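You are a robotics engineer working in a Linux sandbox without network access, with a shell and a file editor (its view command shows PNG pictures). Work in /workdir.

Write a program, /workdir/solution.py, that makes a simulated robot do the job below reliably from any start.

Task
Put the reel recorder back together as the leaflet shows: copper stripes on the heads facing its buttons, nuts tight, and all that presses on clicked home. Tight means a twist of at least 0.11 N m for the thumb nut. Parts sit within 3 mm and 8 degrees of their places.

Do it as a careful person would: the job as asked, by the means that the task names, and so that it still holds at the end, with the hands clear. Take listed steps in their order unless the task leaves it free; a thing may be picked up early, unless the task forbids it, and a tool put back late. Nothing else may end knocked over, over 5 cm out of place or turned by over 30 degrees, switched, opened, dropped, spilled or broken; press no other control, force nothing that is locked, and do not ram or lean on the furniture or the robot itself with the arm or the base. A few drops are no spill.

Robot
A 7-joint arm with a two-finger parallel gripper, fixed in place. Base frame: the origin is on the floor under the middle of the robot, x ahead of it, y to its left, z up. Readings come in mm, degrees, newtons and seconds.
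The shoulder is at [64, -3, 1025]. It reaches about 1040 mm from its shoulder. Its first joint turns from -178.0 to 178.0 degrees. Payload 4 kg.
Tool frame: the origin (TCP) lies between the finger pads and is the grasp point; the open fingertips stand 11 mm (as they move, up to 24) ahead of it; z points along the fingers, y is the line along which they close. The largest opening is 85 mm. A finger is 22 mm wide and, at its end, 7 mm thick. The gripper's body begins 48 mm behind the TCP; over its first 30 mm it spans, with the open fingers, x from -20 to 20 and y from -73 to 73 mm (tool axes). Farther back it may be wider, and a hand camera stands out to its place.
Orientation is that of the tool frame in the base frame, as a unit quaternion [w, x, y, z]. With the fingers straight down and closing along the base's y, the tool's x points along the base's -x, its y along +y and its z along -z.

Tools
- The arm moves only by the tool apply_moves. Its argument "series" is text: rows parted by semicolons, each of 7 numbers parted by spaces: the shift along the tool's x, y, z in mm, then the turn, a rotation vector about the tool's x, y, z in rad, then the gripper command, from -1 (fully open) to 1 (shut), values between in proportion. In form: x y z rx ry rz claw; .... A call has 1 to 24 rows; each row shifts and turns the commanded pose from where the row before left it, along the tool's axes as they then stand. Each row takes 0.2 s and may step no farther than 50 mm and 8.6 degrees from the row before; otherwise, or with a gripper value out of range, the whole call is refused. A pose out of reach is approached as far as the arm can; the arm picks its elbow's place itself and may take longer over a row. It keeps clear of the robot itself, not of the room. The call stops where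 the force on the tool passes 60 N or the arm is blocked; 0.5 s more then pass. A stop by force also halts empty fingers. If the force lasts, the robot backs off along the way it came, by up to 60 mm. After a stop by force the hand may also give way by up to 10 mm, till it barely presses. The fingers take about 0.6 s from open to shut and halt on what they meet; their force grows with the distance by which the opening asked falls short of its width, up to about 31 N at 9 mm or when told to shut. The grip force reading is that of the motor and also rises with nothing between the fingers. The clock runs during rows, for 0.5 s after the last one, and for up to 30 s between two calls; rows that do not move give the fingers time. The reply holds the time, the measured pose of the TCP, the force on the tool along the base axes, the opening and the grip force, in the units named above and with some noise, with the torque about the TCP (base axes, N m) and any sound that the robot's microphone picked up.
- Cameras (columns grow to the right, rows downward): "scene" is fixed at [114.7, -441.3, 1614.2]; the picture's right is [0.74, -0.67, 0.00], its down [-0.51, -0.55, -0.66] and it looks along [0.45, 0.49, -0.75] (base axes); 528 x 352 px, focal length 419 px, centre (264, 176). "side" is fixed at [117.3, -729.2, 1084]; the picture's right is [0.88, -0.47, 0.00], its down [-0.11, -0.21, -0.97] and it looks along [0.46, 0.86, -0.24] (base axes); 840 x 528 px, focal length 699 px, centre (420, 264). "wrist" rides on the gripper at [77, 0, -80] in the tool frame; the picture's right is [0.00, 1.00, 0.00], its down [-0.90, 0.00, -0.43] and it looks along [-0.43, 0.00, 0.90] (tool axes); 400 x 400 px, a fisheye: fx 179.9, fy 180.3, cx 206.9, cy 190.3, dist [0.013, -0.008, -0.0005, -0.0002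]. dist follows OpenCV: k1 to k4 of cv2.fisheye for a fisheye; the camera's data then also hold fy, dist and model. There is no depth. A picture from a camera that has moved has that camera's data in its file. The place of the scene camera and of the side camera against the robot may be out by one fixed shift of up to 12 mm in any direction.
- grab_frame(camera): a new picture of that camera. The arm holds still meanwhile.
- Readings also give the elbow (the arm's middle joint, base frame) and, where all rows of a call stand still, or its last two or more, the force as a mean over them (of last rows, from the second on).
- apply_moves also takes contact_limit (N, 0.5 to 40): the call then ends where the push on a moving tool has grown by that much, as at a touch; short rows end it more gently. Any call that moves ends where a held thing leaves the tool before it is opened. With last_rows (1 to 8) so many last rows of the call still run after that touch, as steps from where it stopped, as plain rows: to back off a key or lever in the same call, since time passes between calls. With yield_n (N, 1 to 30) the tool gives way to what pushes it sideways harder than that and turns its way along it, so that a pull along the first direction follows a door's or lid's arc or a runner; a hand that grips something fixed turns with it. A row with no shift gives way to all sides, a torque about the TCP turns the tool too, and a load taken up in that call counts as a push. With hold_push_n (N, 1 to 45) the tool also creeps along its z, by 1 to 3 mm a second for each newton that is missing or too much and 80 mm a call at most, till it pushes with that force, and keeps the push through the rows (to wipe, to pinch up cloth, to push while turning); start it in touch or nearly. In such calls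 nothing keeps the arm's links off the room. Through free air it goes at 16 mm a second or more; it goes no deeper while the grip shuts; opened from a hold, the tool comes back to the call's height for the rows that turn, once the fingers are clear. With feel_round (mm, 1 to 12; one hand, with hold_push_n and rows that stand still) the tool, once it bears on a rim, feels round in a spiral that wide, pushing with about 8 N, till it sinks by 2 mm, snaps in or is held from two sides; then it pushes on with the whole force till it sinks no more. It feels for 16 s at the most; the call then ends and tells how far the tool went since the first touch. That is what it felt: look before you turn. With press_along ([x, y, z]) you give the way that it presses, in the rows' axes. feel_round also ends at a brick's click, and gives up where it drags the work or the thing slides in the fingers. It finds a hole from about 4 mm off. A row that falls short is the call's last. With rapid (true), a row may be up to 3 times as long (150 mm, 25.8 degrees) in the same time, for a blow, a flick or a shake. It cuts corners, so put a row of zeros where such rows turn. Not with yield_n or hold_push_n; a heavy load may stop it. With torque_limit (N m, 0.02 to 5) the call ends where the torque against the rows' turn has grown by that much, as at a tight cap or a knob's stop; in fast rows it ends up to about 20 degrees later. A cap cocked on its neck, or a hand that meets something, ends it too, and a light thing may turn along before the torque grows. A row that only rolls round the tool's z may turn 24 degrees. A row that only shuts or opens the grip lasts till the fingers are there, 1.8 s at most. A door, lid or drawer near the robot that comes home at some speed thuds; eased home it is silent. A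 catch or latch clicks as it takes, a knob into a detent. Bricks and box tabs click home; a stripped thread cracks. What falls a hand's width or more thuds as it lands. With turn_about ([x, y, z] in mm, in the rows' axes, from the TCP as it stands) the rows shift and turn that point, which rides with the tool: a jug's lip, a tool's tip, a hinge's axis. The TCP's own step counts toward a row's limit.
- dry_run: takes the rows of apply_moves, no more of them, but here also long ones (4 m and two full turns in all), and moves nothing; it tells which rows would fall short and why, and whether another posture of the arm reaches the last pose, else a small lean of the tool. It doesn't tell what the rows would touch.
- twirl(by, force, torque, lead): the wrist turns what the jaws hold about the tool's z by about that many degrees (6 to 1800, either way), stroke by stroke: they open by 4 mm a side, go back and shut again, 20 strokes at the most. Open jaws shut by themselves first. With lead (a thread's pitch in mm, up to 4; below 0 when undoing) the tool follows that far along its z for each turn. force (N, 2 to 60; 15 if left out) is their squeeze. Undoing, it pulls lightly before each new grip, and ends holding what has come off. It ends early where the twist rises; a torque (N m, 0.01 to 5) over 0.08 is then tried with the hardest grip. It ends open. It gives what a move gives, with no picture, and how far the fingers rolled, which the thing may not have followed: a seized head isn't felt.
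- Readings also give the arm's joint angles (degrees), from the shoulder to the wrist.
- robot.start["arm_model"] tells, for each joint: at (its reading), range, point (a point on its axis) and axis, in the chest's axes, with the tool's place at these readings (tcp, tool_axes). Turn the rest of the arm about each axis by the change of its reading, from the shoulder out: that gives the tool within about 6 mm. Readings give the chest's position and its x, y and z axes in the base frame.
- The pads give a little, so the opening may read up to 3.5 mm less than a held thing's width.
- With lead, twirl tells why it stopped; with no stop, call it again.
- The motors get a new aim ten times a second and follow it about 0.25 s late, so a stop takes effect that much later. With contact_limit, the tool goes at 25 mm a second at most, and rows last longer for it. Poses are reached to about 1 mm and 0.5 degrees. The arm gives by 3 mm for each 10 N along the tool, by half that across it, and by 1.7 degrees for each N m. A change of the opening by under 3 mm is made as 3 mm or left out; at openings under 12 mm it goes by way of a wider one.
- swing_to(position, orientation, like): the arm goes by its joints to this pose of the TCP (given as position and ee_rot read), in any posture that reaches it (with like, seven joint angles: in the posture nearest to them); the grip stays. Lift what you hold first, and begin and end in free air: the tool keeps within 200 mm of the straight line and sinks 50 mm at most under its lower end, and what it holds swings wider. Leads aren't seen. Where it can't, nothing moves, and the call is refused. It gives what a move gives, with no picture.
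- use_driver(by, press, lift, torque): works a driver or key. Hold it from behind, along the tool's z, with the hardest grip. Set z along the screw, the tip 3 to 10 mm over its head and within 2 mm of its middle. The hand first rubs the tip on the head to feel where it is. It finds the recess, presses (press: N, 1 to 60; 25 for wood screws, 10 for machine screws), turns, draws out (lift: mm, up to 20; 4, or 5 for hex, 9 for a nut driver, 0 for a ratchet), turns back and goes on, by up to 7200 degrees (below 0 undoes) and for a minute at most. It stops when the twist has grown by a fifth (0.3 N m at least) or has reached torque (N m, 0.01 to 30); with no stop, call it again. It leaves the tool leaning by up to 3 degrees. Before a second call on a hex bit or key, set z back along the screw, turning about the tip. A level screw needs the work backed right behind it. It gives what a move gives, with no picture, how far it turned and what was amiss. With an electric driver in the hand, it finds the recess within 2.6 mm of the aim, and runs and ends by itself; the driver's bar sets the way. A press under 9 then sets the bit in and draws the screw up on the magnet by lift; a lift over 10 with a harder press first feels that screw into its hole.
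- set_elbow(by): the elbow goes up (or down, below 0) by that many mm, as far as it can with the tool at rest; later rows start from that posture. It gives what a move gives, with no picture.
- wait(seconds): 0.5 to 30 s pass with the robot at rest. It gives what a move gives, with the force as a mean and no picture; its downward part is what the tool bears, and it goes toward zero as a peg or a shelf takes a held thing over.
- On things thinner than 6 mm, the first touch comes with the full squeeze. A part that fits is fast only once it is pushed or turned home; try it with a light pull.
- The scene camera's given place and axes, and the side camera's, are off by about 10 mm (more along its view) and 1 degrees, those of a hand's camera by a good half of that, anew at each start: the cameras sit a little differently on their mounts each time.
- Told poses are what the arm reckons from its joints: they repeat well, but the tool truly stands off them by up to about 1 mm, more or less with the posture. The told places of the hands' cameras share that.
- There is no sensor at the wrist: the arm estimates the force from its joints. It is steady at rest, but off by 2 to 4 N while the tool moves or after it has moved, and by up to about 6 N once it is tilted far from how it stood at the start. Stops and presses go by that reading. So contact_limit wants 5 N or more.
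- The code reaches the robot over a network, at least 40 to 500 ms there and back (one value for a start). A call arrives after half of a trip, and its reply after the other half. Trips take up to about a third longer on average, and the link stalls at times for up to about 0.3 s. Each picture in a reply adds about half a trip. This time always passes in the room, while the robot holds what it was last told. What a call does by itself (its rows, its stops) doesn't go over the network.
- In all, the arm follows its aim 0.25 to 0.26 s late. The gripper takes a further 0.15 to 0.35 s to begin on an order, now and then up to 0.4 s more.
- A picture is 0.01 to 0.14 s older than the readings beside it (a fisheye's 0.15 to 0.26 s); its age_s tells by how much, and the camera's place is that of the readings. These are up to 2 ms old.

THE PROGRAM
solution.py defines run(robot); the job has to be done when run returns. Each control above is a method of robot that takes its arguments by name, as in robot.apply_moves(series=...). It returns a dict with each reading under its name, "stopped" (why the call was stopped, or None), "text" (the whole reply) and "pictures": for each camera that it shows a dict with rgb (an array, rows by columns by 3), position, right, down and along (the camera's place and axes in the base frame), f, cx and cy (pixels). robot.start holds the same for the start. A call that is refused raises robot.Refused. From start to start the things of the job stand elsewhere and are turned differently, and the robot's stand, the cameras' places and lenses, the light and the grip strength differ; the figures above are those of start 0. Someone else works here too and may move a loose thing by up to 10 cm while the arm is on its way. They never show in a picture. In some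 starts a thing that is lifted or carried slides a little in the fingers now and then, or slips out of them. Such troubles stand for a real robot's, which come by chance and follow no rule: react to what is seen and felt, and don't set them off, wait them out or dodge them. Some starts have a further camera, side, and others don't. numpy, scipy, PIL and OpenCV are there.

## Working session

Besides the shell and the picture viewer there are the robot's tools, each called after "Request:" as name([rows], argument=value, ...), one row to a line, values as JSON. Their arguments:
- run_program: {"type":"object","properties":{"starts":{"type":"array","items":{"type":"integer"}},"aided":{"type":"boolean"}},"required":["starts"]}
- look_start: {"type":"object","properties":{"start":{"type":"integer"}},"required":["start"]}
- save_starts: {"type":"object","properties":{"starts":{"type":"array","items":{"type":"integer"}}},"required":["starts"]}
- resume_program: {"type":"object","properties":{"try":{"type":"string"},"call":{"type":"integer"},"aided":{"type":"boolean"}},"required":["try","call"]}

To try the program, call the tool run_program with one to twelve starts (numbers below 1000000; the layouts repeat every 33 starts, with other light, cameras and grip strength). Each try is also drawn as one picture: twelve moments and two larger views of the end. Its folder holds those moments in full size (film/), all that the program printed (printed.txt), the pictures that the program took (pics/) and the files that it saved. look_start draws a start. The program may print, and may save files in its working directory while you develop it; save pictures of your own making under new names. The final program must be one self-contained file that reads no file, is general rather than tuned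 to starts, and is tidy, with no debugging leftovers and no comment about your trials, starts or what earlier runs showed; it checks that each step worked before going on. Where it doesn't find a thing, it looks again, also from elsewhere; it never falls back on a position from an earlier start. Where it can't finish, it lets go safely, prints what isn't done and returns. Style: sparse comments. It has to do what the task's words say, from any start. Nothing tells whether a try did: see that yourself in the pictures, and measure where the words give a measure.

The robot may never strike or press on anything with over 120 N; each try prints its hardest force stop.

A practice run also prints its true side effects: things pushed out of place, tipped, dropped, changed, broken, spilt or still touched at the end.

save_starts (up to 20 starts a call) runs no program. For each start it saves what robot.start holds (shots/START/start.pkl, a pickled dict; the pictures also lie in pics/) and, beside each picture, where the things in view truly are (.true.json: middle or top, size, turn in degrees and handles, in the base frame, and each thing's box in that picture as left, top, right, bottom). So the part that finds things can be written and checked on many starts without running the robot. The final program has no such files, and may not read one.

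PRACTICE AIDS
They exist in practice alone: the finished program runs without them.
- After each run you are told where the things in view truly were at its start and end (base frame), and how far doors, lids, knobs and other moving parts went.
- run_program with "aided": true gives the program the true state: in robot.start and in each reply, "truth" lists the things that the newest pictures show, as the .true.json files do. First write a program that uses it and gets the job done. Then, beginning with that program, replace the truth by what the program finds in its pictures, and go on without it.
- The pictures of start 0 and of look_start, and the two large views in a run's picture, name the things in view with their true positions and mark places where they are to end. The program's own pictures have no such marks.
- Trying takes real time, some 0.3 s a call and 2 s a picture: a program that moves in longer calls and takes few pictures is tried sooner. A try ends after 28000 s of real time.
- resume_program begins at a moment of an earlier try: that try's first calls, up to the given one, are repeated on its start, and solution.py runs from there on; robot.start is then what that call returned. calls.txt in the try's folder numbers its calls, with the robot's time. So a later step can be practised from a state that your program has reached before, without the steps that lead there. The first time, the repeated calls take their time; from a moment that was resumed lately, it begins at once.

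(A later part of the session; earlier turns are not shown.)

```bash
cd /workdir && cat src/e_arm.py src/f_seeing.py
```

```text
# ---------------------------------------------------------------- the arm

class Arm:
    def __init__(self, robot):
        self.robot = robot
        self.note(robot.start)
        self.asked = self.opening
        model = robot.start['arm_model']
        points, chest = np.array(model['point']), np.array(robot.start['chest position'])
        axes = np.array(robot.start['chest axes'])
        self.shoulder = chest + np.r_[points[0, :2], points[1, 2]] @ axes
        self.upper, self.fore = np.linalg.norm(points[3] - points[1]), np.linalg.norm(points[5] - points[3])
        self.wrist = np.linalg.norm(points[5] - model['tcp'])
        self.mount = self.pose.inverse @ told_pose(robot.start['pictures']['wrist'])
        self.camera_error = np.zeros(10)

    def note(self, reply):
        w, x, y, z = reply['ee_rot']
        self.pose = Pose(np.array(reply['position'], float), Rotation.from_quat([x, y, z, w]).as_matrix())
        self.opening, self.joints = reply['gripper_width'], reply['joint angles']
        self.force = np.array(reply.get('mean force', reply['ft_force']), float)
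        self.heard, self.stopped = str(reply.get('heard', '')), reply['stopped']
        return reply

    def azimuth(self, pose):
        return bearing(pose.p - pose.R[:, 2] * self.wrist - self.shoulder)

    def excess(self, pose, margin=0.0):
        """The level shift that would bring a pose within the wrist's reach."""
        to_wrist = pose.p - pose.R[:, 2] * self.wrist - self.shoulder
        radius = np.hypot(*to_wrist[:2])
        nearest, farthest = [np.sqrt(max(d * d - to_wrist[2] ** 2, 150.0 ** 2))
                             for d in (262 + margin, self.upper + self.fore - 12 - margin)]
        return unit(to_wrist * [1, 1, 0]) * (np.clip(radius, nearest, farthest) - radius)

    def reaches(self, pose, margin=0.0):
        if self.excess(pose, margin).any():
            return False
        to_wrist = pose.p - pose.R[:, 2] * self.wrist - self.shoulder
        span, out = np.linalg.norm(to_wrist), unit(to_wrist)
        droop = np.arccos(min((span ** 2 + self.fore ** 2 - self.upper ** 2) / (2 * span * self.fore), 1))
        forearm = out * np.cos(droop) - unit(UP - out * out[2]) * np.sin(droop)
        return angle(forearm, pose.R[:, 2]) < 110 and abs(self.roll(pose)) < 160

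    def roll(self, pose):
        """Roughly the last joint's angle at a pose."""
        return wrap(bearing(align(pose.R[:, 2], -UP) @ pose.R[:, 0]) - self.azimuth(pose))

    def between(self, a, b, step=45.0, wound=None):
        """Poses from a to b, turning the wrist the way that its stop allows."""
        lean_a, lean_b = [Rotation.from_matrix(align(-UP, pose.R[:, 2])).as_rotvec() for pose in (a, b)]
        from_yaw, to_yaw = bearing(spin(-lean_a) @ a.R[:, 0]), bearing(spin(-lean_b) @ b.R[:, 0])
        twist = wrap(to_yaw - from_yaw)
        if abs(twist) > 12:
            end = (self.roll(a) if wound is None else wound) + twist - wrap(self.azimuth(b) - self.azimuth(a))
            twist -= 360 * np.round(end / 360)
        turned = np.degrees(np.linalg.norm(lean_b - lean_a)) + abs(twist)
        count = int(np.ceil(max(np.linalg.norm(b.p - a.p) / step, turned / 8, 1)))
        return [Pose(a.p + (b.p - a.p) * t, spin(lean_a + (lean_b - lean_a) * t) @ hand(from_yaw + twist * t))
                for t in np.linspace(0, 1, count + 1)[1:]]

    def send(self, rows, **options):
        claw = float(np.clip(1 - self.asked / 42.5, -1, 1))
        heard = ''
        for i in range(0, len(rows), 24):
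            series = '; '.join(' '.join('%.5f' % v for v in (*row, claw)) for row in rows[i:i + 24])
            reply = self.note(self.robot.apply_moves(series=series, **options))
            heard += self.heard
            if self.stopped:
                break
        self.heard = heard
        return reply

    def follow(self, poses, **options):
        rows, last = [], self.pose
        for pose in poses:
            step = last.inverse @ pose
            vector = Rotation.from_matrix(step.R).as_rotvec()
            if np.linalg.norm(step.p) > 49.5 or np.linalg.norm(vector) > 0.149:
                pieces = self.between(last, pose)
            else:
                pieces = [pose]
            for piece in pieces:
                step = last.inverse @ piece
                rows.append(np.r_[step.p, Rotation.from_matrix(step.R).as_rotvec()])
                last = piece
        return self.send(rows + [np.zeros(6)], **options)

    def go(self, pose, step=45.0, **options):
        return self.follow(self.between(self.pose, pose, step), **options)

    def ease(self, pose, limit=10):
        """Goes slowly, and tells whether it got there without a touch."""
        self.go(pose, 5, contact_limit=limit)
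        return not self.stopped

    def rise(self, height):
        pose = self.pose.shifted(UP * max(0, height - self.pose.p[2]))
        self.go(pose.shifted(self.excess(pose)))

    def grip(self, opening):
        self.asked = opening
        self.send([np.zeros(6)])

    def look(self):
        picture = self.robot.grab_frame(camera='wrist')['pictures']['wrist']
        view = View(picture, self.mount, self.opening, self.camera_error)
        self.pose = view.tool
        return view

    def lift_elbow(self):
        if abs(self.joints[2]) > 22:
            with suppress(self.robot.Refused):
                self.note(self.robot.set_elbow(by=300))

    def unwind(self, pose):
        """Takes the plain elbow-up posture."""
        x, y, z, w = Rotation.from_matrix(pose.R).as_quat()
        try:
            self.note(self.robot.swing_to(position=pose.p.tolist(), orientation=[w, x, y, z],
                                          like=[self.azimuth(pose), 10, 0, 90, 0, 70, self.roll(pose)]))
        except self.robot.Refused:
            self.go(pose)


@lru_cache(None)
def attitudes():
    """Tool orientations all round, leaning by up to 45 degrees."""
    leans = [np.eye(3)] + [spin(level(a) * np.radians(by)) for by in (12, 24, 35, 45) for a in range(0, 360, 30)]
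    return np.array([lean @ hand(heading) for lean in leans for heading in range(0, 360, 20)])


class Pilot:
    """Moves the arm over the terrain."""

    def __init__(self, arm, terrain):
        self.arm, self.terrain = arm, terrain

    def headroom(self, pose, load, margin):
        gap = self.terrain.tool_gap(pose, self.arm.asked, margin)
        return gap if load is None else min(gap, self.terrain.gap(pose @ load, margin))

    def travel(self, goal, load=None):
        """Goes to a pose in free air, rising over whatever is in the way."""
        arm, start = self.arm, self.arm.pose
        for height in np.arange(min(start.p[2], goal.p[2]), self.terrain.board.p[2] + 420, 15):
            ends = [pose.shifted(UP * max(0, height - pose.p[2])) for pose in (start, goal)]
            way = [pose.shifted(arm.excess(pose)) for pose in ends[:1] + arm.between(*ends)]
            mids = [Pose((a.p + b.p) / 2, b.R) for a, b in zip(way, way[1:])]
            away = [min(np.linalg.norm(pose.p - end.p) + 2 * angle(pose.R[:, 0], end.R[:, 0]) for end in (start, goal))
                    for pose in way + mids]
            if all(far < 15 or self.headroom(pose, load, 12 if far > 60 else 5) > min(14, far / 4)
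                   for pose, far in zip(way + mids, away)):
                break
        else:
            raise Trouble('no clear way')
        rise = arm.between(start, way[0]) + [way[0]] if height > start.p[2] + 2 else []
        fall = [way[-1]] + arm.between(way[-1], goal, 35) if np.linalg.norm(way[-1].p - goal.p) > 1 else []
        arm.follow(rise + way[1:] + fall)
        if not arm.stopped:
            arm.lift_elbow()
        if arm.stopped or np.linalg.norm(arm.pose.p - goal.p) > 4 or angle(arm.pose.R[:, 2], goal.R[:, 2]) > 3:
            raise Trouble('the arm fell short: %s' % arm.stopped)

    def vantages(self, point, toward, distance):
        """Tool poses that show a point from about that direction and distance, the best first."""
        arm, R = self.arm, attitudes()
        lean = np.degrees(np.arccos(-R[:, 2, 2].clip(-1, 1)))
        swing = np.degrees(np.arccos((R[:, :, 0] @ arm.pose.R[:, 0]).clip(-1, 1)))
        rolls = abs(wrap(bearing(R[:, :, 0].T) - bearing(point - arm.shoulder)))
        options = []
        for sight, extra in product(([-0.4, 0, 0.92], [-0.05, 0, 1]), (0, 25, 55, 100)):
            back = -R @ unit(sight)
            cost = np.degrees(np.arccos((back @ unit(toward)).clip(-1, 1))) + 0.3 * lean + 0.08 * swing + 0.35 * extra
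            eyes = point + back * (distance + extra)
            options += zip(cost + 8 * (sight[0] > -0.2) + 0.4 * np.maximum(rolls - 90, 0), eyes, R)
        for _, eye, attitude in sorted(options, key=lambda option: option[0]):
            pose = Pose(eye - attitude @ arm.mount.p, attitude)
            if arm.reaches(pose, 6) and self.headroom(pose, None, 12) > 10 and self.terrain.in_sight(eye, point):
                yield pose

    def look_at(self, point, toward, distance=140):
        for _, pose in zip(range(4), self.vantages(point, toward, distance)):
            with suppress(Trouble):
                self.travel(pose)
                return self.arm.look()
        raise NoView('the camera cannot get there')


# ---------------------------------------------------------------- seeing parts

LEAST_MATCH = 0.3


def tones(rgb):
    logs = np.log(rgb + 6)
    return np.stack([logs[..., 0] - logs[..., 1], logs[..., 2] - logs[..., 1], logs.mean(-1)], -1)


def likelihood(deviation, spread):
    """The log likelihood of a colour, with heavy tails and a floor for colours that nothing explains."""
    density = (1 + ((deviation / spread) ** 2).sum(-1) / 8) ** -5.5 / (14 * np.prod(spread, -1))
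    return np.log(density + 0.08)


class Glimpse:
    """What a view shows round one spot, as a small pinhole picture weighed against the bare table."""

    def __init__(self, view, terrain, centre, half, step=0.7, others=()):
        self.view, self.half = view, int(half / step)
        self.range = np.linalg.norm(centre - view.camera.p)
        self.camera = Pose(view.camera.p, align(view.camera.R[:, 2], centre - view.camera.p) @ view.camera.R)
        self.focal, self.weight = self.range / step, (view.focal[0] / self.range) ** 2
        rays = plan_grid(Pose(np.zeros(3), self.camera.R), (self.half, self.half), 1, self.focal)
        rgb, self.free = view.lookup(view.camera.p + rays)
        self.colour = tones(rgb) - terrain.tint(view)
        behind = terrain.backdrop(view.camera.p, rays)
        expected, room = BACKDROPS[behind], behind == ROOM
        self.free[behind == PRINT] = 0
        if room.any():
            expected[room] = np.median(self.colour[room], 0)
        blur = self.range / view.focal[0] / step
        expected = cv2.GaussianBlur(expected, (0, 0), blur)
        deviation = self.colour - expected
        plain = (np.linalg.norm(deviation[..., :2], axis=-1) < 0.08) & (self.free > 0.5) & ~room
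        light = np.r_[np.median(deviation[plain, :2], 0), np.percentile(deviation[plain, 2], 60)] if plain.mean() > 0.05 else 0
        self.colour, deviation = self.colour - light, deviation - light
        change = cv2.morphologyEx(expected, cv2.MORPH_GRADIENT, np.ones((2 * int(blur + 1) + 1,) * 2))
        shadow = np.clip(-deviation[..., 2:], 0, 1)
        spread = [0.04, 0.04, 0.12] + 0.35 * change + shadow * [0.07, 0.07, 0.3] + room[..., None] * [0.05, 0.05, 0.3]
        self.bare = likelihood(deviation, spread)
        self.ignore(other for other in others if np.linalg.norm(other.pose.p - centre) < other.kind.radius + 2 * half)

    def ignore(self, parts):
        for part in parts:
            cv2.fillConvexPoly(self.free, cv2.convexHull(np.round(self.project(part.cloud)).astype(np.int32)), 0)
        self.stacks = {}

    def project(self, points):
        local = self.camera.inverse @ points
        return local[..., :2] * self.focal / np.maximum(local[..., 2:], 10) + self.half

    def evidence(self, material):
        """Per pixel, how much likelier the lit and the unlit material are than the bare table."""
        lit, lit_spread, unlit, unlit_spread = np.array(MATERIALS[material])
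        odds = np.dstack([likelihood(self.colour - lit, lit_spread), likelihood(self.colour - unlit, unlit_spread)])
        odds = np.maximum(odds, odds[..., ::-1] - 2) - self.bare[..., None]
        if material == 'chrome':
            odds[..., 1] = np.logaddexp(odds[..., 1], 0) - 0.4
        return (3 * np.tanh(odds / 4) * self.free[..., None]).astype(np.float32)

    def signs(self, material):
        if material not in self.stacks:
            self.stacks[material] = np.maximum(self.evidence(material)[..., 0], 0)
        return self.stacks[material]

    def score(self, kind, places, turns, count):
        """The evidence for a part at each of many poses."""
        points, normals, materials, area = kind.surface(count)
        names, index = np.unique(materials, return_inverse=True)
        key, size = tuple(names), 2 * self.half + 1
        if key not in self.stacks:
            self.stacks[key] = np.vstack([self.evidence(name) for name in names])
        offset = ((places - self.camera.p) @ self.camera.R).astype(np.float32)
        local = (self.camera.R.T @ turns).astype(np.float32) @ points.T + offset[..., None]
        scale = np.float32(self.focal) / local[:, 2]
        column, row = [np.clip(local[:, i] * scale + self.half, 0, size - 1) for i in (0, 1)]
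        odds = cv2.remap(self.stacks[key], column, row + (index * size).astype(np.float32), cv2.INTER_LINEAR)
        to_eye = unit(self.camera.p - places).astype(np.float32)
        facing = (to_eye[:, None] @ turns.astype(np.float32))[:, 0] @ normals.T
        upward = turns[:, 2].astype(np.float32) @ normals.T
        mirrored = 2 * facing * upward - to_eye[:, 2:]
        lit = np.clip(np.where(np.isin(names, METALS)[index], 2 * mirrored + 0.3, 1.3 * upward - 0.1), 0, 1)
        return (np.maximum(facing, 0) * (odds[..., 1] + lit * (odds[..., 0] - odds[..., 1]))).sum(1) * area * self.weight

    def spill(self, kind, pose):
        """How far the part's colour goes on beyond its outline."""
        outside = np.ones(self.free.shape, np.uint8)
        cv2.fillConvexPoly(outside, cv2.convexHull(np.round(self.project(pose @ kind.cloud)).astype(np.int32)), 0)
        away = cv2.distanceTransform(outside, cv2.DIST_L2, 3) * self.range / self.focal
        ring = (away > 3) & (away < 9)
        return self.signs(kind.body)[ring].sum() / (self.free[ring].sum() + 20)

    def area(self, kind, pose):
        """How much of a part is in the picture."""
        points, normals, _, area = kind.surface(300)
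        facing = np.maximum(normals @ pose.R.T @ unit(self.camera.p - pose.p), 0)
        return facing @ sample(self.free, self.project(pose @ points)) * area * self.weight


def match(kind, pose, glimpse):
    """The mean evidence per pixel for a part at a pose."""
    return glimpse.score(kind, pose.p[None], pose.R[None], 600)[0] / (glimpse.area(kind, pose) + 20)


def climb(value, places, turns, spread, rounds, rng, keep=8, brood=120):
    """Random search for the poses of highest value; spread holds the first shifts (3) and turns (3)."""
    values = value(places, turns)
    for shrink in np.geomspace(1, 0.2, rounds):
        best = np.argsort(-values)[:keep]
        parents = rng.choice(best, brood)
        change = rng.normal(size=(brood, 6)) * spread * shrink * rng.choice([0, 0.4, 1, 1], (brood, 6))
        young = places[parents] + change[:, :3], spin(np.radians(change[:, 3:])) @ turns[parents]
        values = np.r_[values[best], value(*young)]
        places, turns = np.vstack([places[best], young[0]]), np.vstack([turns[best], young[1]])
    best = values.argmax()
    return values[best], Pose(places[best], turns[best])


def fit_part(kind, glimpses, terrain, near, within, detail=1200):
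    """The resting pose near a place that best explains the glimpses."""
    rng = np.random.default_rng(0)
    lifts = (PEDESTAL, 0) if kind in (FULL_REEL, EMPTY_REEL) else (0,)
    standing, lying = [np.eye(3)], [turn('x', 90)] + [turn('x', -90), turn('y', 90), turn('y', -90)] * (not kind.round)
    postures = [(standing, 0, lift, 1.0) for lift in lifts] + [(standing, 22, 0, 0.95)]
    if kind.radius < 20:
        postures += [(lying, 0, 0, 0.95), ([turn('x', 180)], 0, 0, 0.8), (lying, 15, 0, 0.85)]

    def valuer(lean, lift, count):
        def value(places, turns):
            sunk = terrain.settle(kind, places, turns, lean > 0)
            places[:, 2] += lift
            score = sum(glimpse.score(kind, places, turns, count) for glimpse in glimpses)
            return score - abs(score) * np.clip((sunk - lift) / 20, 0, 0.25 if lean else 0.5)
        return value

    found = []
    for bases, lean, lift, trust in postures:
        count = 200 if kind.round and bases is standing and not lean else 600
        turns = spin(rng.uniform(0, 2 * np.pi, (count, 1)) * UP) @ np.array(bases)[rng.integers(len(bases), size=count)]
        turns = spin(np.radians(rng.normal(size=(count, 3)) * [lean, lean, 0])) @ turns
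        places = near + rng.uniform(-within, within, (count, 3)) * [1, 1, 0]
        spread = np.array([2.5, 2.5, 0, lean / 2, lean / 2, 20])
        score, pose = climb(valuer(lean, lift, 260), places, turns, spread, 6, rng)
        found.append((score * trust, pose, lean, lift, trust, spread))
    found.sort(key=lambda option: -option[0])
    parts = []
    for score, pose, lean, lift, trust, spread in found[:3]:
        if not parts or score > 0.85 * found[0][0]:
            score, pose = climb(valuer(lean, lift, detail), pose.p[None], pose.R[None], spread / 3, 6, rng, 4, 60)
            area = sum(glimpse.area(kind, pose) for glimpse in glimpses)
            parts.append((score * trust, score, area, pose))
    _, score, area, pose = max(parts, key=lambda option: option[0])
    if kind.two_faced:
        # A part that has toppled off the board has its top away from it.
        local = terrain.board.inverse @ pose.p
        outward = terrain.board.R @ (local - np.clip(local, (-430, -150, -99), (430, 150, 99)))
        pose = kind.like(pose, Pose(pose.p, align(UP, UP + unit(outward))))
    score -= 1.5 * area * np.mean([glimpse.spill(kind, pose) for glimpse in glimpses])
    return Part(kind, pose, score, score / (area + 20))


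def best_views(views, terrain, point, count):
    """The nearest views that show a point unhidden."""
    ring = point + np.array([level(a) * 10 for a in range(0, 360, 90)])
    clear = [view for view in views if view.lookup(ring)[1].min() > 0.5 and terrain.shows(view.camera.p, point)]
    clear.sort(key=lambda view: np.linalg.norm(view.camera.p - point) * (1 + angle(view.camera.p - point, UP) / 150))
    return clear[:count]


def find_parts(views, terrain, wanted, known):
    """Looks for the wanted kinds all over the views, the big ones first."""
    found, wide = [], []
    for view in views:
        ahead = unit(view.camera.R[:, 2] - UP)
        middle = view.camera.p + ahead * (terrain.board.p[2] - view.camera.p[2]) / ahead[2]
        far = np.linalg.norm(middle - view.camera.p)
        wide.append(Glimpse(view, terrain, middle, 1.5 * far, far / 150, known))
    floor = plan_grid(terrain.board.shifted(terrain.board.R[:, 1] * 90), (TABLE_BOX[1] - 30, 300), 3)
    floor[..., 2] += terrain.ground[terrain.cells(floor)[0]]
    for least, most in ((60, 99), (20, 60), (0, 20)):
        kinds = [kind for kind in wanted if least < kind.radius <= most]
        options = []
        for spot, likely in hot_spots(wide, floor, kinds):
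            views_of = best_views(views, terrain, spot, 3)
            half = max(kind.radius for kind in likely) + 20
            glimpses = [Glimpse(view, terrain, spot, half, half / 45, known + found) for view in views_of]
            if glimpses:
                fits = {kind: fit_part(kind, glimpses, terrain, spot, 5 + kind.radius / 6, 600) for kind in likely}
                options.append((fits, sum(glimpse.weight for glimpse in glimpses)))
        chosen = assign(options, kinds)
        for glimpse in wide:
            glimpse.ignore(chosen)
        found += chosen
    return found


def hot_spots(wide, floor, kinds):
    """Places where the colours of these kinds gather, each with the kinds that it may be."""
    heats, peaks = {}, []
    for kind in dict.fromkeys(kinds):
        points = floor + UP * (0.75 * kind.size[2] + PEDESTAL * (kind.radius > 60))
        total, weight = 0.0, 0.05
        for glimpse in wide:
            pixels = glimpse.project(points)
            near = (200 / np.linalg.norm(points - glimpse.camera.p, axis=-1)) ** 4
            total = total + near * sample(glimpse.signs(kind.body), pixels)
            weight = weight + near * sample(glimpse.free, pixels)
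        heat = cv2.GaussianBlur(total / weight, (0, 0), kind.radius / 6)
        heats[kind] = ndimage.maximum_filter(heat, int(kind.radius / 4) * 2 + 1)
        peaks += [(heat[top], top, points[top]) for top in map(tuple, np.argwhere((heat == heats[kind]) & (heat > 0.3)))]
    spots = []
    for _, top, point in sorted(peaks, key=lambda peak: -peak[0]):
        if all(np.linalg.norm((spot - point)[:2]) > 10 for spot, _ in spots):
            spots.append((point, [kind for kind in heats if heats[kind][top] > 0.2]))
    return spots[:2 * len(kinds) + 6]


def assign(options, kinds):
    """Shares the spots out among the kinds so that most is explained and no two parts overlap."""
    gains = np.array([[fits[kind].score / weight if kind in fits and fits[kind].match > LEAST_MATCH else 0
                       for kind in kinds] for fits, weight in options]).reshape(len(options), len(kinds))
    while True:
        pairs = sorted(zip(*linear_sum_assignment(-gains)), key=lambda pair: -gains[pair])
        parts = [(pair, options[pair[0]][0][kinds[pair[1]]]) for pair in pairs if gains[pair] > 0]
        clashes = [pair for i, (pair, part) in enumerate(parts) for _, other in parts[:i]
                   if np.linalg.norm(part.pose.p - other.pose.p) < 0.75 * (part.kind.half[1] + other.kind.half[1])]
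        if not clashes:
            return [part for _, part in parts]
        gains[clashes[0][0], [kind is kinds[clashes[0][1]] for kind in kinds]] = 0
```

```bash
cd /workdir && cat src/g_grasp.py src/h_job.py src/i_job.py src_dev/log.py src_dev/state.py src_dev/x1.py
```

```text
# ---------------------------------------------------------------- planning grips

HUBS = {FULL_REEL: 58.0, EMPTY_REEL: 45.0}
STANDOFF = 42.0


@dataclass
class Grip:
    """held is the part in the tool's frame, and goal the tool's pose where the part is put."""
    held: Pose
    width: float
    opening: float
    goal: Pose

    def on(self, part):
        return part.pose @ self.held.inverse


def backed(tool, distance):
    return tool.shifted(-tool.R[:, 2] * distance)


def grip_widths(kind):
    """The headings, in the part's frame, from which the fingers can close on it, and its width there."""
    if kind in HUBS:
        return [(heading + extra, HUBS[kind]) for heading in (90, -90) for extra in (0, 15, -15)]
    if kind.round:
        return [(heading, kind.size[0]) for heading in range(0, 360, 15)]
    return [(0, kind.size[1]), (90, kind.size[0]), (180, kind.size[1]), (270, kind.size[0])]


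def slacks(width):
    """How much wider than a part the fingers may come at it, the best first."""
    return (8,) if width == HUBS[FULL_REEL] else (85 - width,) if width > 70 else (14, 7)


def holding(heading, pitch, width, aside, beyond):
    """A part in the tool's frame, with the fingertips that far beyond its middle."""
    return Pose(np.array([aside, 0, tip_ahead(width) - beyond]), hand(heading, pitch).T)


def contact(kind, held, width):
    """How many millimetres of the part's height lie between the pads."""
    axis = held @ (np.linspace(0.5 - kind.half[2], kind.half[2] - 0.5, 24)[:, None] * UP)
    return ((abs(axis[:, 0]) < 10.5) & (axis[:, 2] < tip_ahead(width))).mean() * (kind.size[2] - 1)


@lru_cache(None)
def relays(kind, heading, width, pitch):
    """Ways to hold a part at this pitch and set it down, standing if that can be: cost, aside, beyond, pitch of the hand."""
    settles, ends, ways = 0.45 * np.degrees(np.arctan2(kind.half[1], kind.half[2])), [], []
    for put in range(-40, 55, 10):
        left = abs(wrap(pitch - put))
        if left <= settles:
            ends.append((0.025 * abs(put) + 0.06 * left, put))
        elif abs(left - 90) <= (0 if kind.round else 20):
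            ends.append((0.025 * abs(put) + 9 + 0.1 * abs(left - 90), put))
    corners = np.array([[-11, 0, tip_ahead(width)], [11, 0, tip_ahead(width)]])
    for (end, put), aside, beyond in product(sorted(ends)[:2], (0, 3, -3, 6, -6, 8, -8), np.arange(-3.5, 10, 1.5)):
        held, upward = holding(heading, pitch, width, aside, beyond), hand(0, put)[2]
        length = contact(kind, held, width)
        drop = ((held @ kind.surface(100)[0]) @ upward).min() - (corners @ upward).min() + 1
        if length > 3.2 and drop < 5:
            ways.append((end + 0.5 * max(drop, 0) + 18 / min(length, 9) + 0.12 * abs(aside), aside, beyond, put))
    return ways


class Planner:
    """Finds grips and places for a part that is left out of the terrain."""

    def __init__(self, arm, terrain):
        self.arm, self.terrain = arm, terrain

    def strain(self, tool):
        return 0.01 * abs(self.arm.roll(tool)) + 0.04 * max(abs(self.arm.roll(tool)) - 95, 0)

    def room(self, tool, width, extras, margin=2):
        """The first of these extra openings with which the hand can come to a pose and close, else None."""
        gap = self.terrain.tool_gap
        if gap(tool, width, 1) > 0.7 and self.arm.reaches(tool) and self.arm.reaches(backed(tool, STANDOFF)):
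            for extra in extras:
                if all(gap(backed(tool, back), width + extra, margin) > 0.7 for back in (0, 8, 20)):
                    return width + extra
        return None

    def to_seat(self, part, seat):
        """A grip from above that takes a standing part straight to its seat."""
        kind, options = part.kind, []
        pitches = (0, 7, -7, 14, -14, 21, -21) if kind in HUBS else (0,)
        for (heading, width), pitch, short in product(grip_widths(kind), pitches, (1.3, 3.7, 6, 9)):
            held = holding(heading, pitch, width, 0, min(kind.half[2], 9) - short - 11 * np.sin(np.radians(abs(pitch))))
            tool = part.pose @ held.inverse
            if width < 70 and contact(kind, held, width) > 4 and self.arm.reaches(tool):
                options.append((0.5 * short + 0.2 * abs(pitch) + self.strain(tool), held, width, tool))
        best = (np.inf, None)
        for cost, held, width, tool in sorted(options, key=lambda option: option[0]):
            if cost > best[0]:
                break
            opening = self.room(tool, width, slacks(width))
            goals = self.seatings(kind, seat, held, width) if opening else []
            if goals:
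                cost += (opening < width + 8) + self.strain(goals[0])
                best = min(best, (cost, Grip(held, width, opening, goals[0])), key=lambda option: option[0])
        return best[1]

    def seatings(self, kind, seat, held, width):
        """The tool's poses with the part at its seat, the easiest first."""
        def fits(yaw):
            return self.room(seat @ flat(0, 0, 0, yaw) @ held.inverse, width, (8 if kind is NUT else 4,), 1)

        yaws = np.arange(0, 360, 360 / (kind.symmetry or 24))
        if kind is NUT and not all(self.terrain.tool_gap(seat @ flat(0, 0, 0, yaw) @ held.inverse, width + 8, 1) > 0.7 for yaw in yaws):
            return []
        yaws = [yaw for yaw in yaws if fits(yaw) and (kind.symmetry != 4 or fits(yaw + 90) or fits(yaw - 90))]
        if kind in HUBS and not yaws:
            yaws = [yaw for yaw in range(0, 360, 30) if fits(yaw)]
        return sorted((seat @ flat(0, 0, 0, yaw) @ held.inverse for yaw in yaws), key=self.strain)

    def clearings(self, near, radius):
        """Free places on the mat within easy reach, the best first."""
        terrain = self.terrain
        away = cv2.distanceTransform((terrain.heights == 0).astype(np.uint8), cv2.DIST_L2, 3)
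        deck = cv2.distanceTransform((terrain.heights < 40).astype(np.uint8), cv2.DIST_L2, 3)
        points = plan_grid(terrain.board, MAT_HALF, 8).reshape(-1, 3)
        cells, _ = terrain.cells(points)
        out = np.linalg.norm((points - self.arm.shoulder)[:, :2], axis=1)
        worth = (np.minimum(away[cells] - radius, 55) + 0.3 * np.minimum(deck[cells], 130)
                 - 0.25 * np.maximum(abs(out - 480) - 70, 0) - 0.04 * np.linalg.norm(points - near, axis=1))
        worth[(away[cells] < radius + 12) | (out > 690) | (out < 280)] = -np.inf
        places = []
        while len(places) < 5 and worth.max() > -np.inf:
            places.append(points[worth.argmax()])
            worth[np.linalg.norm(points - places[-1], axis=1) < 50] = -np.inf
        return places

    def put_down(self, kind, held, width, pitch, places):
        """A tool pose of that pitch which sets the part on one of these places."""
        for place in places:
            goals = []
            for heading in range(0, 360, 30):
                R = hand(heading, pitch)
                lowest = min(((held @ kind.cloud) @ R[2]).min(), (gripper_points(round(width))[0] @ R[2]).min() - 0.8)
                goals.append(Pose(place - R @ held.p * [1, 1, 0] + UP * (0.4 - lowest), R))
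            lying = abs((goals[0] @ held).R[2, 2]) < 0.5
            for goal in sorted(goals, key=lambda goal: self.strain(goal) + 5 * lying * abs(
                    (goal @ held).R[:, 2] @ unit((place - self.arm.shoulder) * [1, 1, 0]))):
                if self.room(goal, width, slacks(width)[:1]):
                    return goal
        return None

    def to_clearing(self, part):
        """A grip that moves a part to a free place, standing it up as far as one turn of the hand can."""
        kind, options = part.kind, []
        for (heading, width), pitch in product(grip_widths(kind), range(-180, 180, 10)):
            tool = Pose(part.pose.p, part.pose.R @ hand(heading, pitch))
            lean, askew = angle(tool.R[:, 2], -UP), abs(tool.R[2, 1])
            if lean < 52 and askew < 0.45 and self.arm.reaches(tool, -25):
                base = 0.025 * lean + 4 * askew + self.strain(tool) + 2 * (width > 70)
                options += [(base + cost, heading, pitch, width, *way)
                            for cost, *way in relays(kind, 0 if kind.round else heading, width, pitch)]
        places, best = self.clearings(part.pose.p, kind.radius), (np.inf, None)
        for cost, heading, pitch, width, aside, beyond, put in sorted(options):
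            if cost > best[0] or not places:
                break
            held = holding(heading, pitch, width, aside, beyond)
            opening = self.room(part.pose @ held.inverse, width, slacks(width))
            cost += 1.5 * (opening == width + 7)
            goal = self.put_down(kind, held, width, put, places) if opening and cost < best[0] else None
            if goal:
                best = (cost, Grip(held, width, opening, goal))
        return best[1]

# ---------------------------------------------------------------- the bench

OVERVIEWS = [[(400, 0, 0), (400, 150, 70), (400, -150, -70)], [(520, 0, 0), (430, 330, 50), (430, -330, -50)]]
SURVEY = [(u, -150) for u in (-420, -250, -85, 85, 250, 420)] + [(420, 90), (240, 90), (-240, 90), (-420, 90)]
WIDER_SURVEY = [(-480, -20), (-330, -40), (-380, 260), (-170, -120), (0, -130), (170, -120), (330, -40), (480, -20), (380, 260)]


class Bench:
    """What is known of the board, the deck and the parts, and the looking that keeps it true."""

    def __init__(self, arm):
        self.arm = arm
        self.loose, self.seated, self.stands = [], [], []
        self.terrain = None

    def overview(self):
        """Finds board, deck and leaflet from high up."""
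        arm, views = self.arm, []
        arm.rise(1130)
        arm.unwind(Pose(np.array([400.0, 0, 1130]), hand(0, 20)))
        for stations in OVERVIEWS:
            for x, y, heading in stations:
                arm.go(Pose(np.array([x, y, 1130.0]), hand(heading, 20)))
                views.append(arm.look())
            board = self.terrain.board if self.terrain else spot_board(views, np.array([450, 0, 749.0]))
            deck, _, agree = fit_outline(views, spot_deck(views, board), DECK_EDGES, [6, 4, 2], free_height=not self.terrain)
            if agree > 100:
                self.chart(board, deck, views)
                return views
        raise Trouble('the deck is not in sight')

    def chart(self, board, deck, views=None):
        if self.terrain:
            moved = deck @ self.terrain.deck.inverse
            for part in self.seated:
                part.pose = moved @ part.pose
        leaflet = spot_leaflet(views, Terrain(board, deck)) if views else self.terrain.leaflet
        self.terrain = Terrain(board, deck, leaflet)
        self.pilot, self.planner = Pilot(self.arm, self.terrain), Planner(self.arm, self.terrain)
        self.update()

    def others(self, part=None):
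        return [other for other in self.loose + self.seated + self.stands if other is not part]

    def update(self, without=None, unknown=False):
        """Puts the parts into the terrain; with unknown, anything may lie anywhere."""
        self.terrain.place([part.cloud for part in self.others(without)], 36 if unknown else 0)

    def calibrate(self):
        """Learns how the wrist camera sits from views all round the deck."""
        arm, overview, views = self.arm, self.overview(), []
        board, deck = self.terrain.board, self.terrain.deck
        self.update(unknown=True)
        out = bearing(deck.p - arm.shoulder)
        for heading, pitch, roll in [(0, 25, 0), (0, -20, 0), (0, 0, 22), (75, 20, 0), (130, -15, 0),
                                     (-75, -15, 0), (-75, 20, 0), (0, 0, -22)]:
            R = hand(out + heading, pitch, roll)
            pose = Pose(deck.p - level(out) * 25 - R[:, 2] * 100, R)
            pose = pose.shifted(arm.excess(pose, 15))
            if self.pilot.headroom(pose, None, 12) > 10:
                with suppress(Trouble):
                    self.pilot.travel(pose)
                    views.append(arm.look())
        if len(views) < 4:
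            raise Trouble('too few views of the deck')
        deck, arm.camera_error, agree = fit_outline(views, deck, DECK_EDGES, [12, 8, 5, 3, 2, 2], np.zeros(10), True)
        if agree < 90 * len(views):
            raise Trouble('the views of the deck disagree')
        for view in overview:
            view.correct(arm.camera_error)
        board, _, _ = fit_outline(overview, flat(*board.p[:2], deck.p[2] - DECK_HEIGHT, board.yaw), BOARD_EDGES, [6, 3])
        self.chart(board, deck, overview + views)

    def tour(self, points, distance=185):
        views = []
        self.update(unknown=True)
        for point in points:
            with suppress(Trouble):
                views.append(self.pilot.look_at(point, UP + 0.15 * unit(self.arm.shoulder - point), distance))
        return views

    def survey(self, wanted):
        """Takes stock of all loose parts anew."""
        board = self.terrain.board
        views = self.tour([board @ (u, v, 30) for u, v in SURVEY])
        board, _, _ = fit_outline(views, board, BOARD_EDGES, [4, 2])
        self.chart(board, self.terrain.deck)
        self.loose = []
        self.search(views, wanted)
        if self.missing(wanted):
            views += self.tour([board @ (u, v, 30) for u, v in WIDER_SURVEY], 160)
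            views += self.tour([self.terrain.deck @ (u, 0, 40) for u in (-80, 80)], 140)
            self.search(views, wanted)
        if not self.stands:
            self.stands = [Part(STAND, part.pose.shifted(-UP * (part.kind.half[2] + STAND.half[2])))
                           for part in self.loose if part.kind in HUBS and part.pose.p[2] > board.p[2] + PEDESTAL]
        self.update()

    def missing(self, wanted):
        left = list(wanted)
        for part in self.loose:
            with suppress(ValueError):
                left.remove(part.kind)
        return left

    def search(self, views, wanted):
        self.loose += find_parts(views, self.terrain, self.missing(wanted), self.others())
        self.update()

    def search_near(self, point, wanted):
        """Looks for missing parts round a point, then everywhere."""
        out, ground = bearing(point - self.arm.shoulder), self.terrain.ground_at(point)
        points = [np.r_[point[:2], ground + 30] + level(out + a) * 65 for a in (180, 60, -60)]
        self.search(self.tour(points, 170), wanted)
        if self.missing(wanted):
            self.survey(wanted)

    def glimpse(self, view, part):
        half = part.kind.radius + 16
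        return Glimpse(view, self.terrain, part.pose.p, half, max(0.7, half / 65), self.others(part))

    def refit(self, part, views):
        """Moves a part to where the views show it; forgets it where the newest does not."""
        glimpses = [self.glimpse(view, part) for view in views]
        fitted = fit_part(part.kind, glimpses, self.terrain, part.pose.p, 5)
        if fitted.match < LEAST_MATCH or match(part.kind, fitted.pose, glimpses[-1]) < 0:
            self.loose.remove(part)
            raise Lost(part.pose.p)
        part.pose, part.match = part.kind.like(fitted.pose, part.pose), fitted.match

    def inspect(self, part):
        """Looks closely at a part, from several sides unless it plainly stands on even ground."""
        views, out = [], bearing(part.pose.p - self.arm.shoulder)
        for aside in (60, -60, 180):
            toward = UP + 0.6 * level(out + aside)
            if part.pose.tilt > 55 and aside != 180:
                toward = UP + 0.85 * np.sign(aside) * part.pose.R[:, 2]
            with suppress(NoView):
                views.append(self.pilot.look_at(part.pose.p, toward if aside != 180 else UP, 135 + part.kind.radius / 2))
                self.refit(part, views)
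                self.update()
                if part.pose.tilt < 1 and not self.terrain.uneven(part.pose.p, part.kind.radius + 3):
                    break
        return views

# ---------------------------------------------------------------- the job

class Job:
    def __init__(self, robot):
        self.arm = Arm(robot)
        self.bench = Bench(self.arm)
        self.todo = list(STEPS)
        self.carried = None

    @property
    def wanted(self):
        return [kind for kind, _ in self.todo]

    def seat(self):
        kind, (u, v, foot) = self.todo[0]
        return self.bench.terrain.deck @ flat(u, v, foot + kind.half[2], 0)

    def pick(self, part, grip, views):
        """Takes a part after a last look from just above it."""
        arm, bench = self.arm, self.bench
        arm.asked = grip.opening
        bench.update()
        bench.pilot.travel(backed(grip.on(part), STANDOFF))
        before = part.pose
        bench.refit(part, views + [arm.look()])
        bench.update(part)
        tool = grip.on(part)
        if angle(before.R[:, 2], part.pose.R[:, 2]) > 12 or bench.terrain.tool_gap(tool, grip.opening, 1) < -1.5:
            raise Trouble('the %s lies otherwise than it seemed' % part.kind.name)
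        arm.go(backed(tool, STANDOFF - 12))
        if not arm.ease(tool) and np.linalg.norm(arm.pose.p - tool.p) > 1.5:
            raise Trouble('the fingers met something beside the %s' % part.kind.name)
        arm.grip(0)
        if not -4.5 < arm.opening - grip.width < 2:
            raise Trouble('a bad grip on the %s' % part.kind.name)
        bench.loose.remove(part)
        self.carried = part, grip
        if not arm.ease(arm.pose.shifted(UP * 14), 15):
            raise Trouble('the %s did not come up' % part.kind.name)

    def carry(self, goal):
        part, grip = self.carried
        self.bench.pilot.travel(goal, grip.held @ part.kind.surface(300)[0])

    def release(self, opening):
        arm = self.arm
        arm.grip(opening)
        self.carried = None
        arm.ease(backed(arm.pose, 12))
        arm.go(backed(arm.pose, 25))

    def put_down(self, goal):
        arm, (part, grip) = self.arm, self.carried
        self.carry(goal.shifted(UP * 22))
        arm.ease(goal, 8)
        part.pose = arm.pose @ grip.held
        if part.pose.tilt < 45:
            part.pose = Pose(part.pose.p, align(part.pose.R[:, 2], UP) @ part.pose.R)
        self.bench.loose.append(part)
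        self.release(grip.width + slacks(grip.width)[0])
        self.bench.update()

    def fetch(self):
        """Takes the next part in a grip that suits its seat, moving it or its neighbours first where needed."""
        bench, kind = self.bench, self.todo[0][0]
        while kind not in [part.kind for part in bench.loose]:
            raise Lost(self.arm.pose.p)
        part = min((part for part in bench.loose if part.kind is kind), key=lambda part: np.linalg.norm(part.pose.p - self.seat().p))
        for _ in range(5):
            views = bench.inspect(part)
            bench.update(part)
            grip = bench.planner.to_seat(part, self.seat()) if part.pose.tilt < 3 else None
            if grip:
                return self.pick(part, grip, views)
            grip = bench.planner.to_clearing(part)
            if not grip:
                raise Trouble('no grip')
            self.pick(part, grip, views)
            self.put_down(grip.goal)
        raise Trouble('the %s will not stand' % kind.name)

    def hover(self):
        """Brings the carried part over its seat; returns the tool's pose at the seat."""
        arm, bench, (part, grip) = self.arm, self.bench, self.carried
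        local = bench.terrain.deck.inverse @ grip.goal
        lift = 7 - bench.terrain.gap(grip.goal @ grip.held @ part.kind.cloud, 2)
        self.carry(grip.goal.shifted(UP * lift))
        view = arm.look()
        deck, _, agree = fit_outline([view], bench.terrain.deck, DECK_EDGES, [4, 2, 2], near=local.p[:2])
        self.note = deck, agree, lift
        return deck @ local, lift

import pickle as _pk, time as _tm
class Logged:
    def __init__(s,r):
        s.r=r; s.start=r.start; s.Refused=r.Refused; s.log=[('start',{}, {k:v for k,v in r.start.items() if k!='pictures'})]; s.t0=_tm.time(); s.n=0; s.tr=0
        s.f=open('calls_full.txt','w')
    def __getattr__(s,name):
        def call(**k):
            t=_tm.time()
            r=getattr(s.r,name)(**k); s.n+=1; s.tr+=_tm.time()-t
            s.log.append((name,k,{a:b for a,b in r.items() if a not in('pictures',)}))
            if 'position' in r:
                print(s.n,name,{a:(b if a!='series' else b.count(';')+1) for a,b in k.items()},'t',r['t'],'p',r['position'],'F',r['ft_force'],'w',r['gripper_width'],'j',[int(j) for j in r['joint angles']],r.get('heard',''),(r['stopped'] or '')[:110],
                  {a:b for a,b in r.items() if a not in ['stopped','text','t','position','ee_rot','ft_force','torque','gripper_width','grasp_force','joint angles','elbow',"joints allow a turn about the tool's z of",'chest position','chest axes','truth','pictures','mean force','stops so far','heard'] and 'stopped' not in a} or '',file=s.f,flush=True)
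            else: print(s.n,name,k if name=='grab_frame' else r['text'][:200],file=s.f,flush=True)
            return r
        return call
    def save(s,**extra):
        _pk.dump(dict(log=s.log,**extra),open('log.pkl','wb')); print('real %.0f s, in calls %.0f s'%(_tm.time()-s.t0,s.tr))


BYNAME={k.name:k for k in [k for k,_ in STEPS]+[STAND]}
def P2(p): return (p.p,p.R)
def dump(job,tag):
    b=job.bench; T=b.terrain; L=lambda ps:[(p.kind.name,P2(p.pose)) for p in ps]
    st=dict(error=job.arm.camera_error,mount=P2(job.arm.mount),board=P2(T.board),deck=P2(T.deck),leaflet=P2(T.leaflet),loose=L(b.loose),seated=L(b.seated),stands=L(b.stands),todo=len(job.todo),asked=job.arm.asked,
      carried=job.carried and (job.carried[0].kind.name,P2(job.carried[1].held),job.carried[1].width,job.carried[1].opening,P2(job.carried[1].goal)),geo=(job.arm.shoulder,job.arm.upper,job.arm.fore,job.arm.wrist))
    _pk.dump(st,open('state_%03d_%s.pkl'%(job.arm.robot.n,tag),'wb')); return st
def restore(robot,f):
    st=_pk.load(open(f,'rb')); job=Job.__new__(Job); a=job.arm=Arm.__new__(Arm); a.robot=robot
    a.shoulder,a.upper,a.fore,a.wrist=st['geo']; a.mount=Pose(*st['mount']); a.camera_error=st['error']; a.asked=st['asked']
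    if 'position' in robot.start: a.note(robot.start)
    else: a.note(robot.wait(seconds=.5))
    b=job.bench=Bench(a); L=lambda ps:[Part(BYNAME[n],Pose(*p)) for n,p in ps]
    b.loose,b.seated,b.stands=L(st['loose']),L(st['seated']),L(st['stands']); b.terrain=Terrain(Pose(*st['board']),Pose(*st['deck']),Pose(*st['leaflet'])); b.chart(b.terrain.board,b.terrain.deck)
    job.todo=STEPS[len(STEPS)-st['todo']:]; c=st['carried']
    job.carried=c and (Part(BYNAME[c[0]],a.pose@Pose(*c[1])),Grip(Pose(*c[1]),c[2],c[3],Pose(*c[4])))
    return job

def run(robot):
    robot=Logged(robot); job=Job(robot); arm=job.arm; b=job.bench
    try:
        b.calibrate(); b.survey(job.wanted); print(len(b.loose),'parts'); dump(job,'survey')
        while job.todo:
            kind=job.todo[0][0]
            try: job.fetch()
            except Lost as e:
                print('lost',kind.name); b.search_near(e.args[0],job.wanted); continue
            goal,lift=job.hover(); part,grip=job.carried; dump(job,kind.name.replace(' ','_'))
            d=b.terrain.deck; print(robot.n,kind.name,'w',arm.opening,'deck',(job.note[0].p-d.p)[:2].round(1),job.note[1],'lift %.0f'%lift,end=' ')
            arm.go(goal.shifted(UP*(lift-3))); arm.ease(goal.shifted(-UP*1),7); h=arm.pose.p[2]-goal.p[2]; print('h %.1f'%h,arm.heard,end=' ')
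            if kind is NUT:
                r=arm.note(robot.twirl(by=1800,force=15,torque=.14,lead=1.25)); print('| h %.1f'%(arm.pose.p[2]-goal.p[2]),r['text'][:200])
                r=arm.note(robot.twirl(by=1800,force=15,torque=.14,lead=1.25)); print('| h %.1f'%(arm.pose.p[2]-goal.p[2]),r['text'][:200],end=' ')
            elif h>1 or kind not in (GUIDE,PINCH,REEL_TABLE,FULL_REEL,EMPTY_REEL):
                r=arm.send([np.zeros(6)]*3,hold_push_n=35,feel_round=3); print('| feel h %.1f'%(arm.pose.p[2]-goal.p[2]),(arm.pose.p-goal.p)[:2].round(1),arm.heard,arm.force,arm.stopped,end=' ')
            print()
            job.release(grip.width+(8 if kind is NUT else 5)); b.seated.append(Part(kind,goal@grip.held)); job.todo.pop(0); b.update()
    finally:
        robot.save(error=arm.camera_error,deck=P2(b.terrain.deck),board=P2(b.terrain.board))
```

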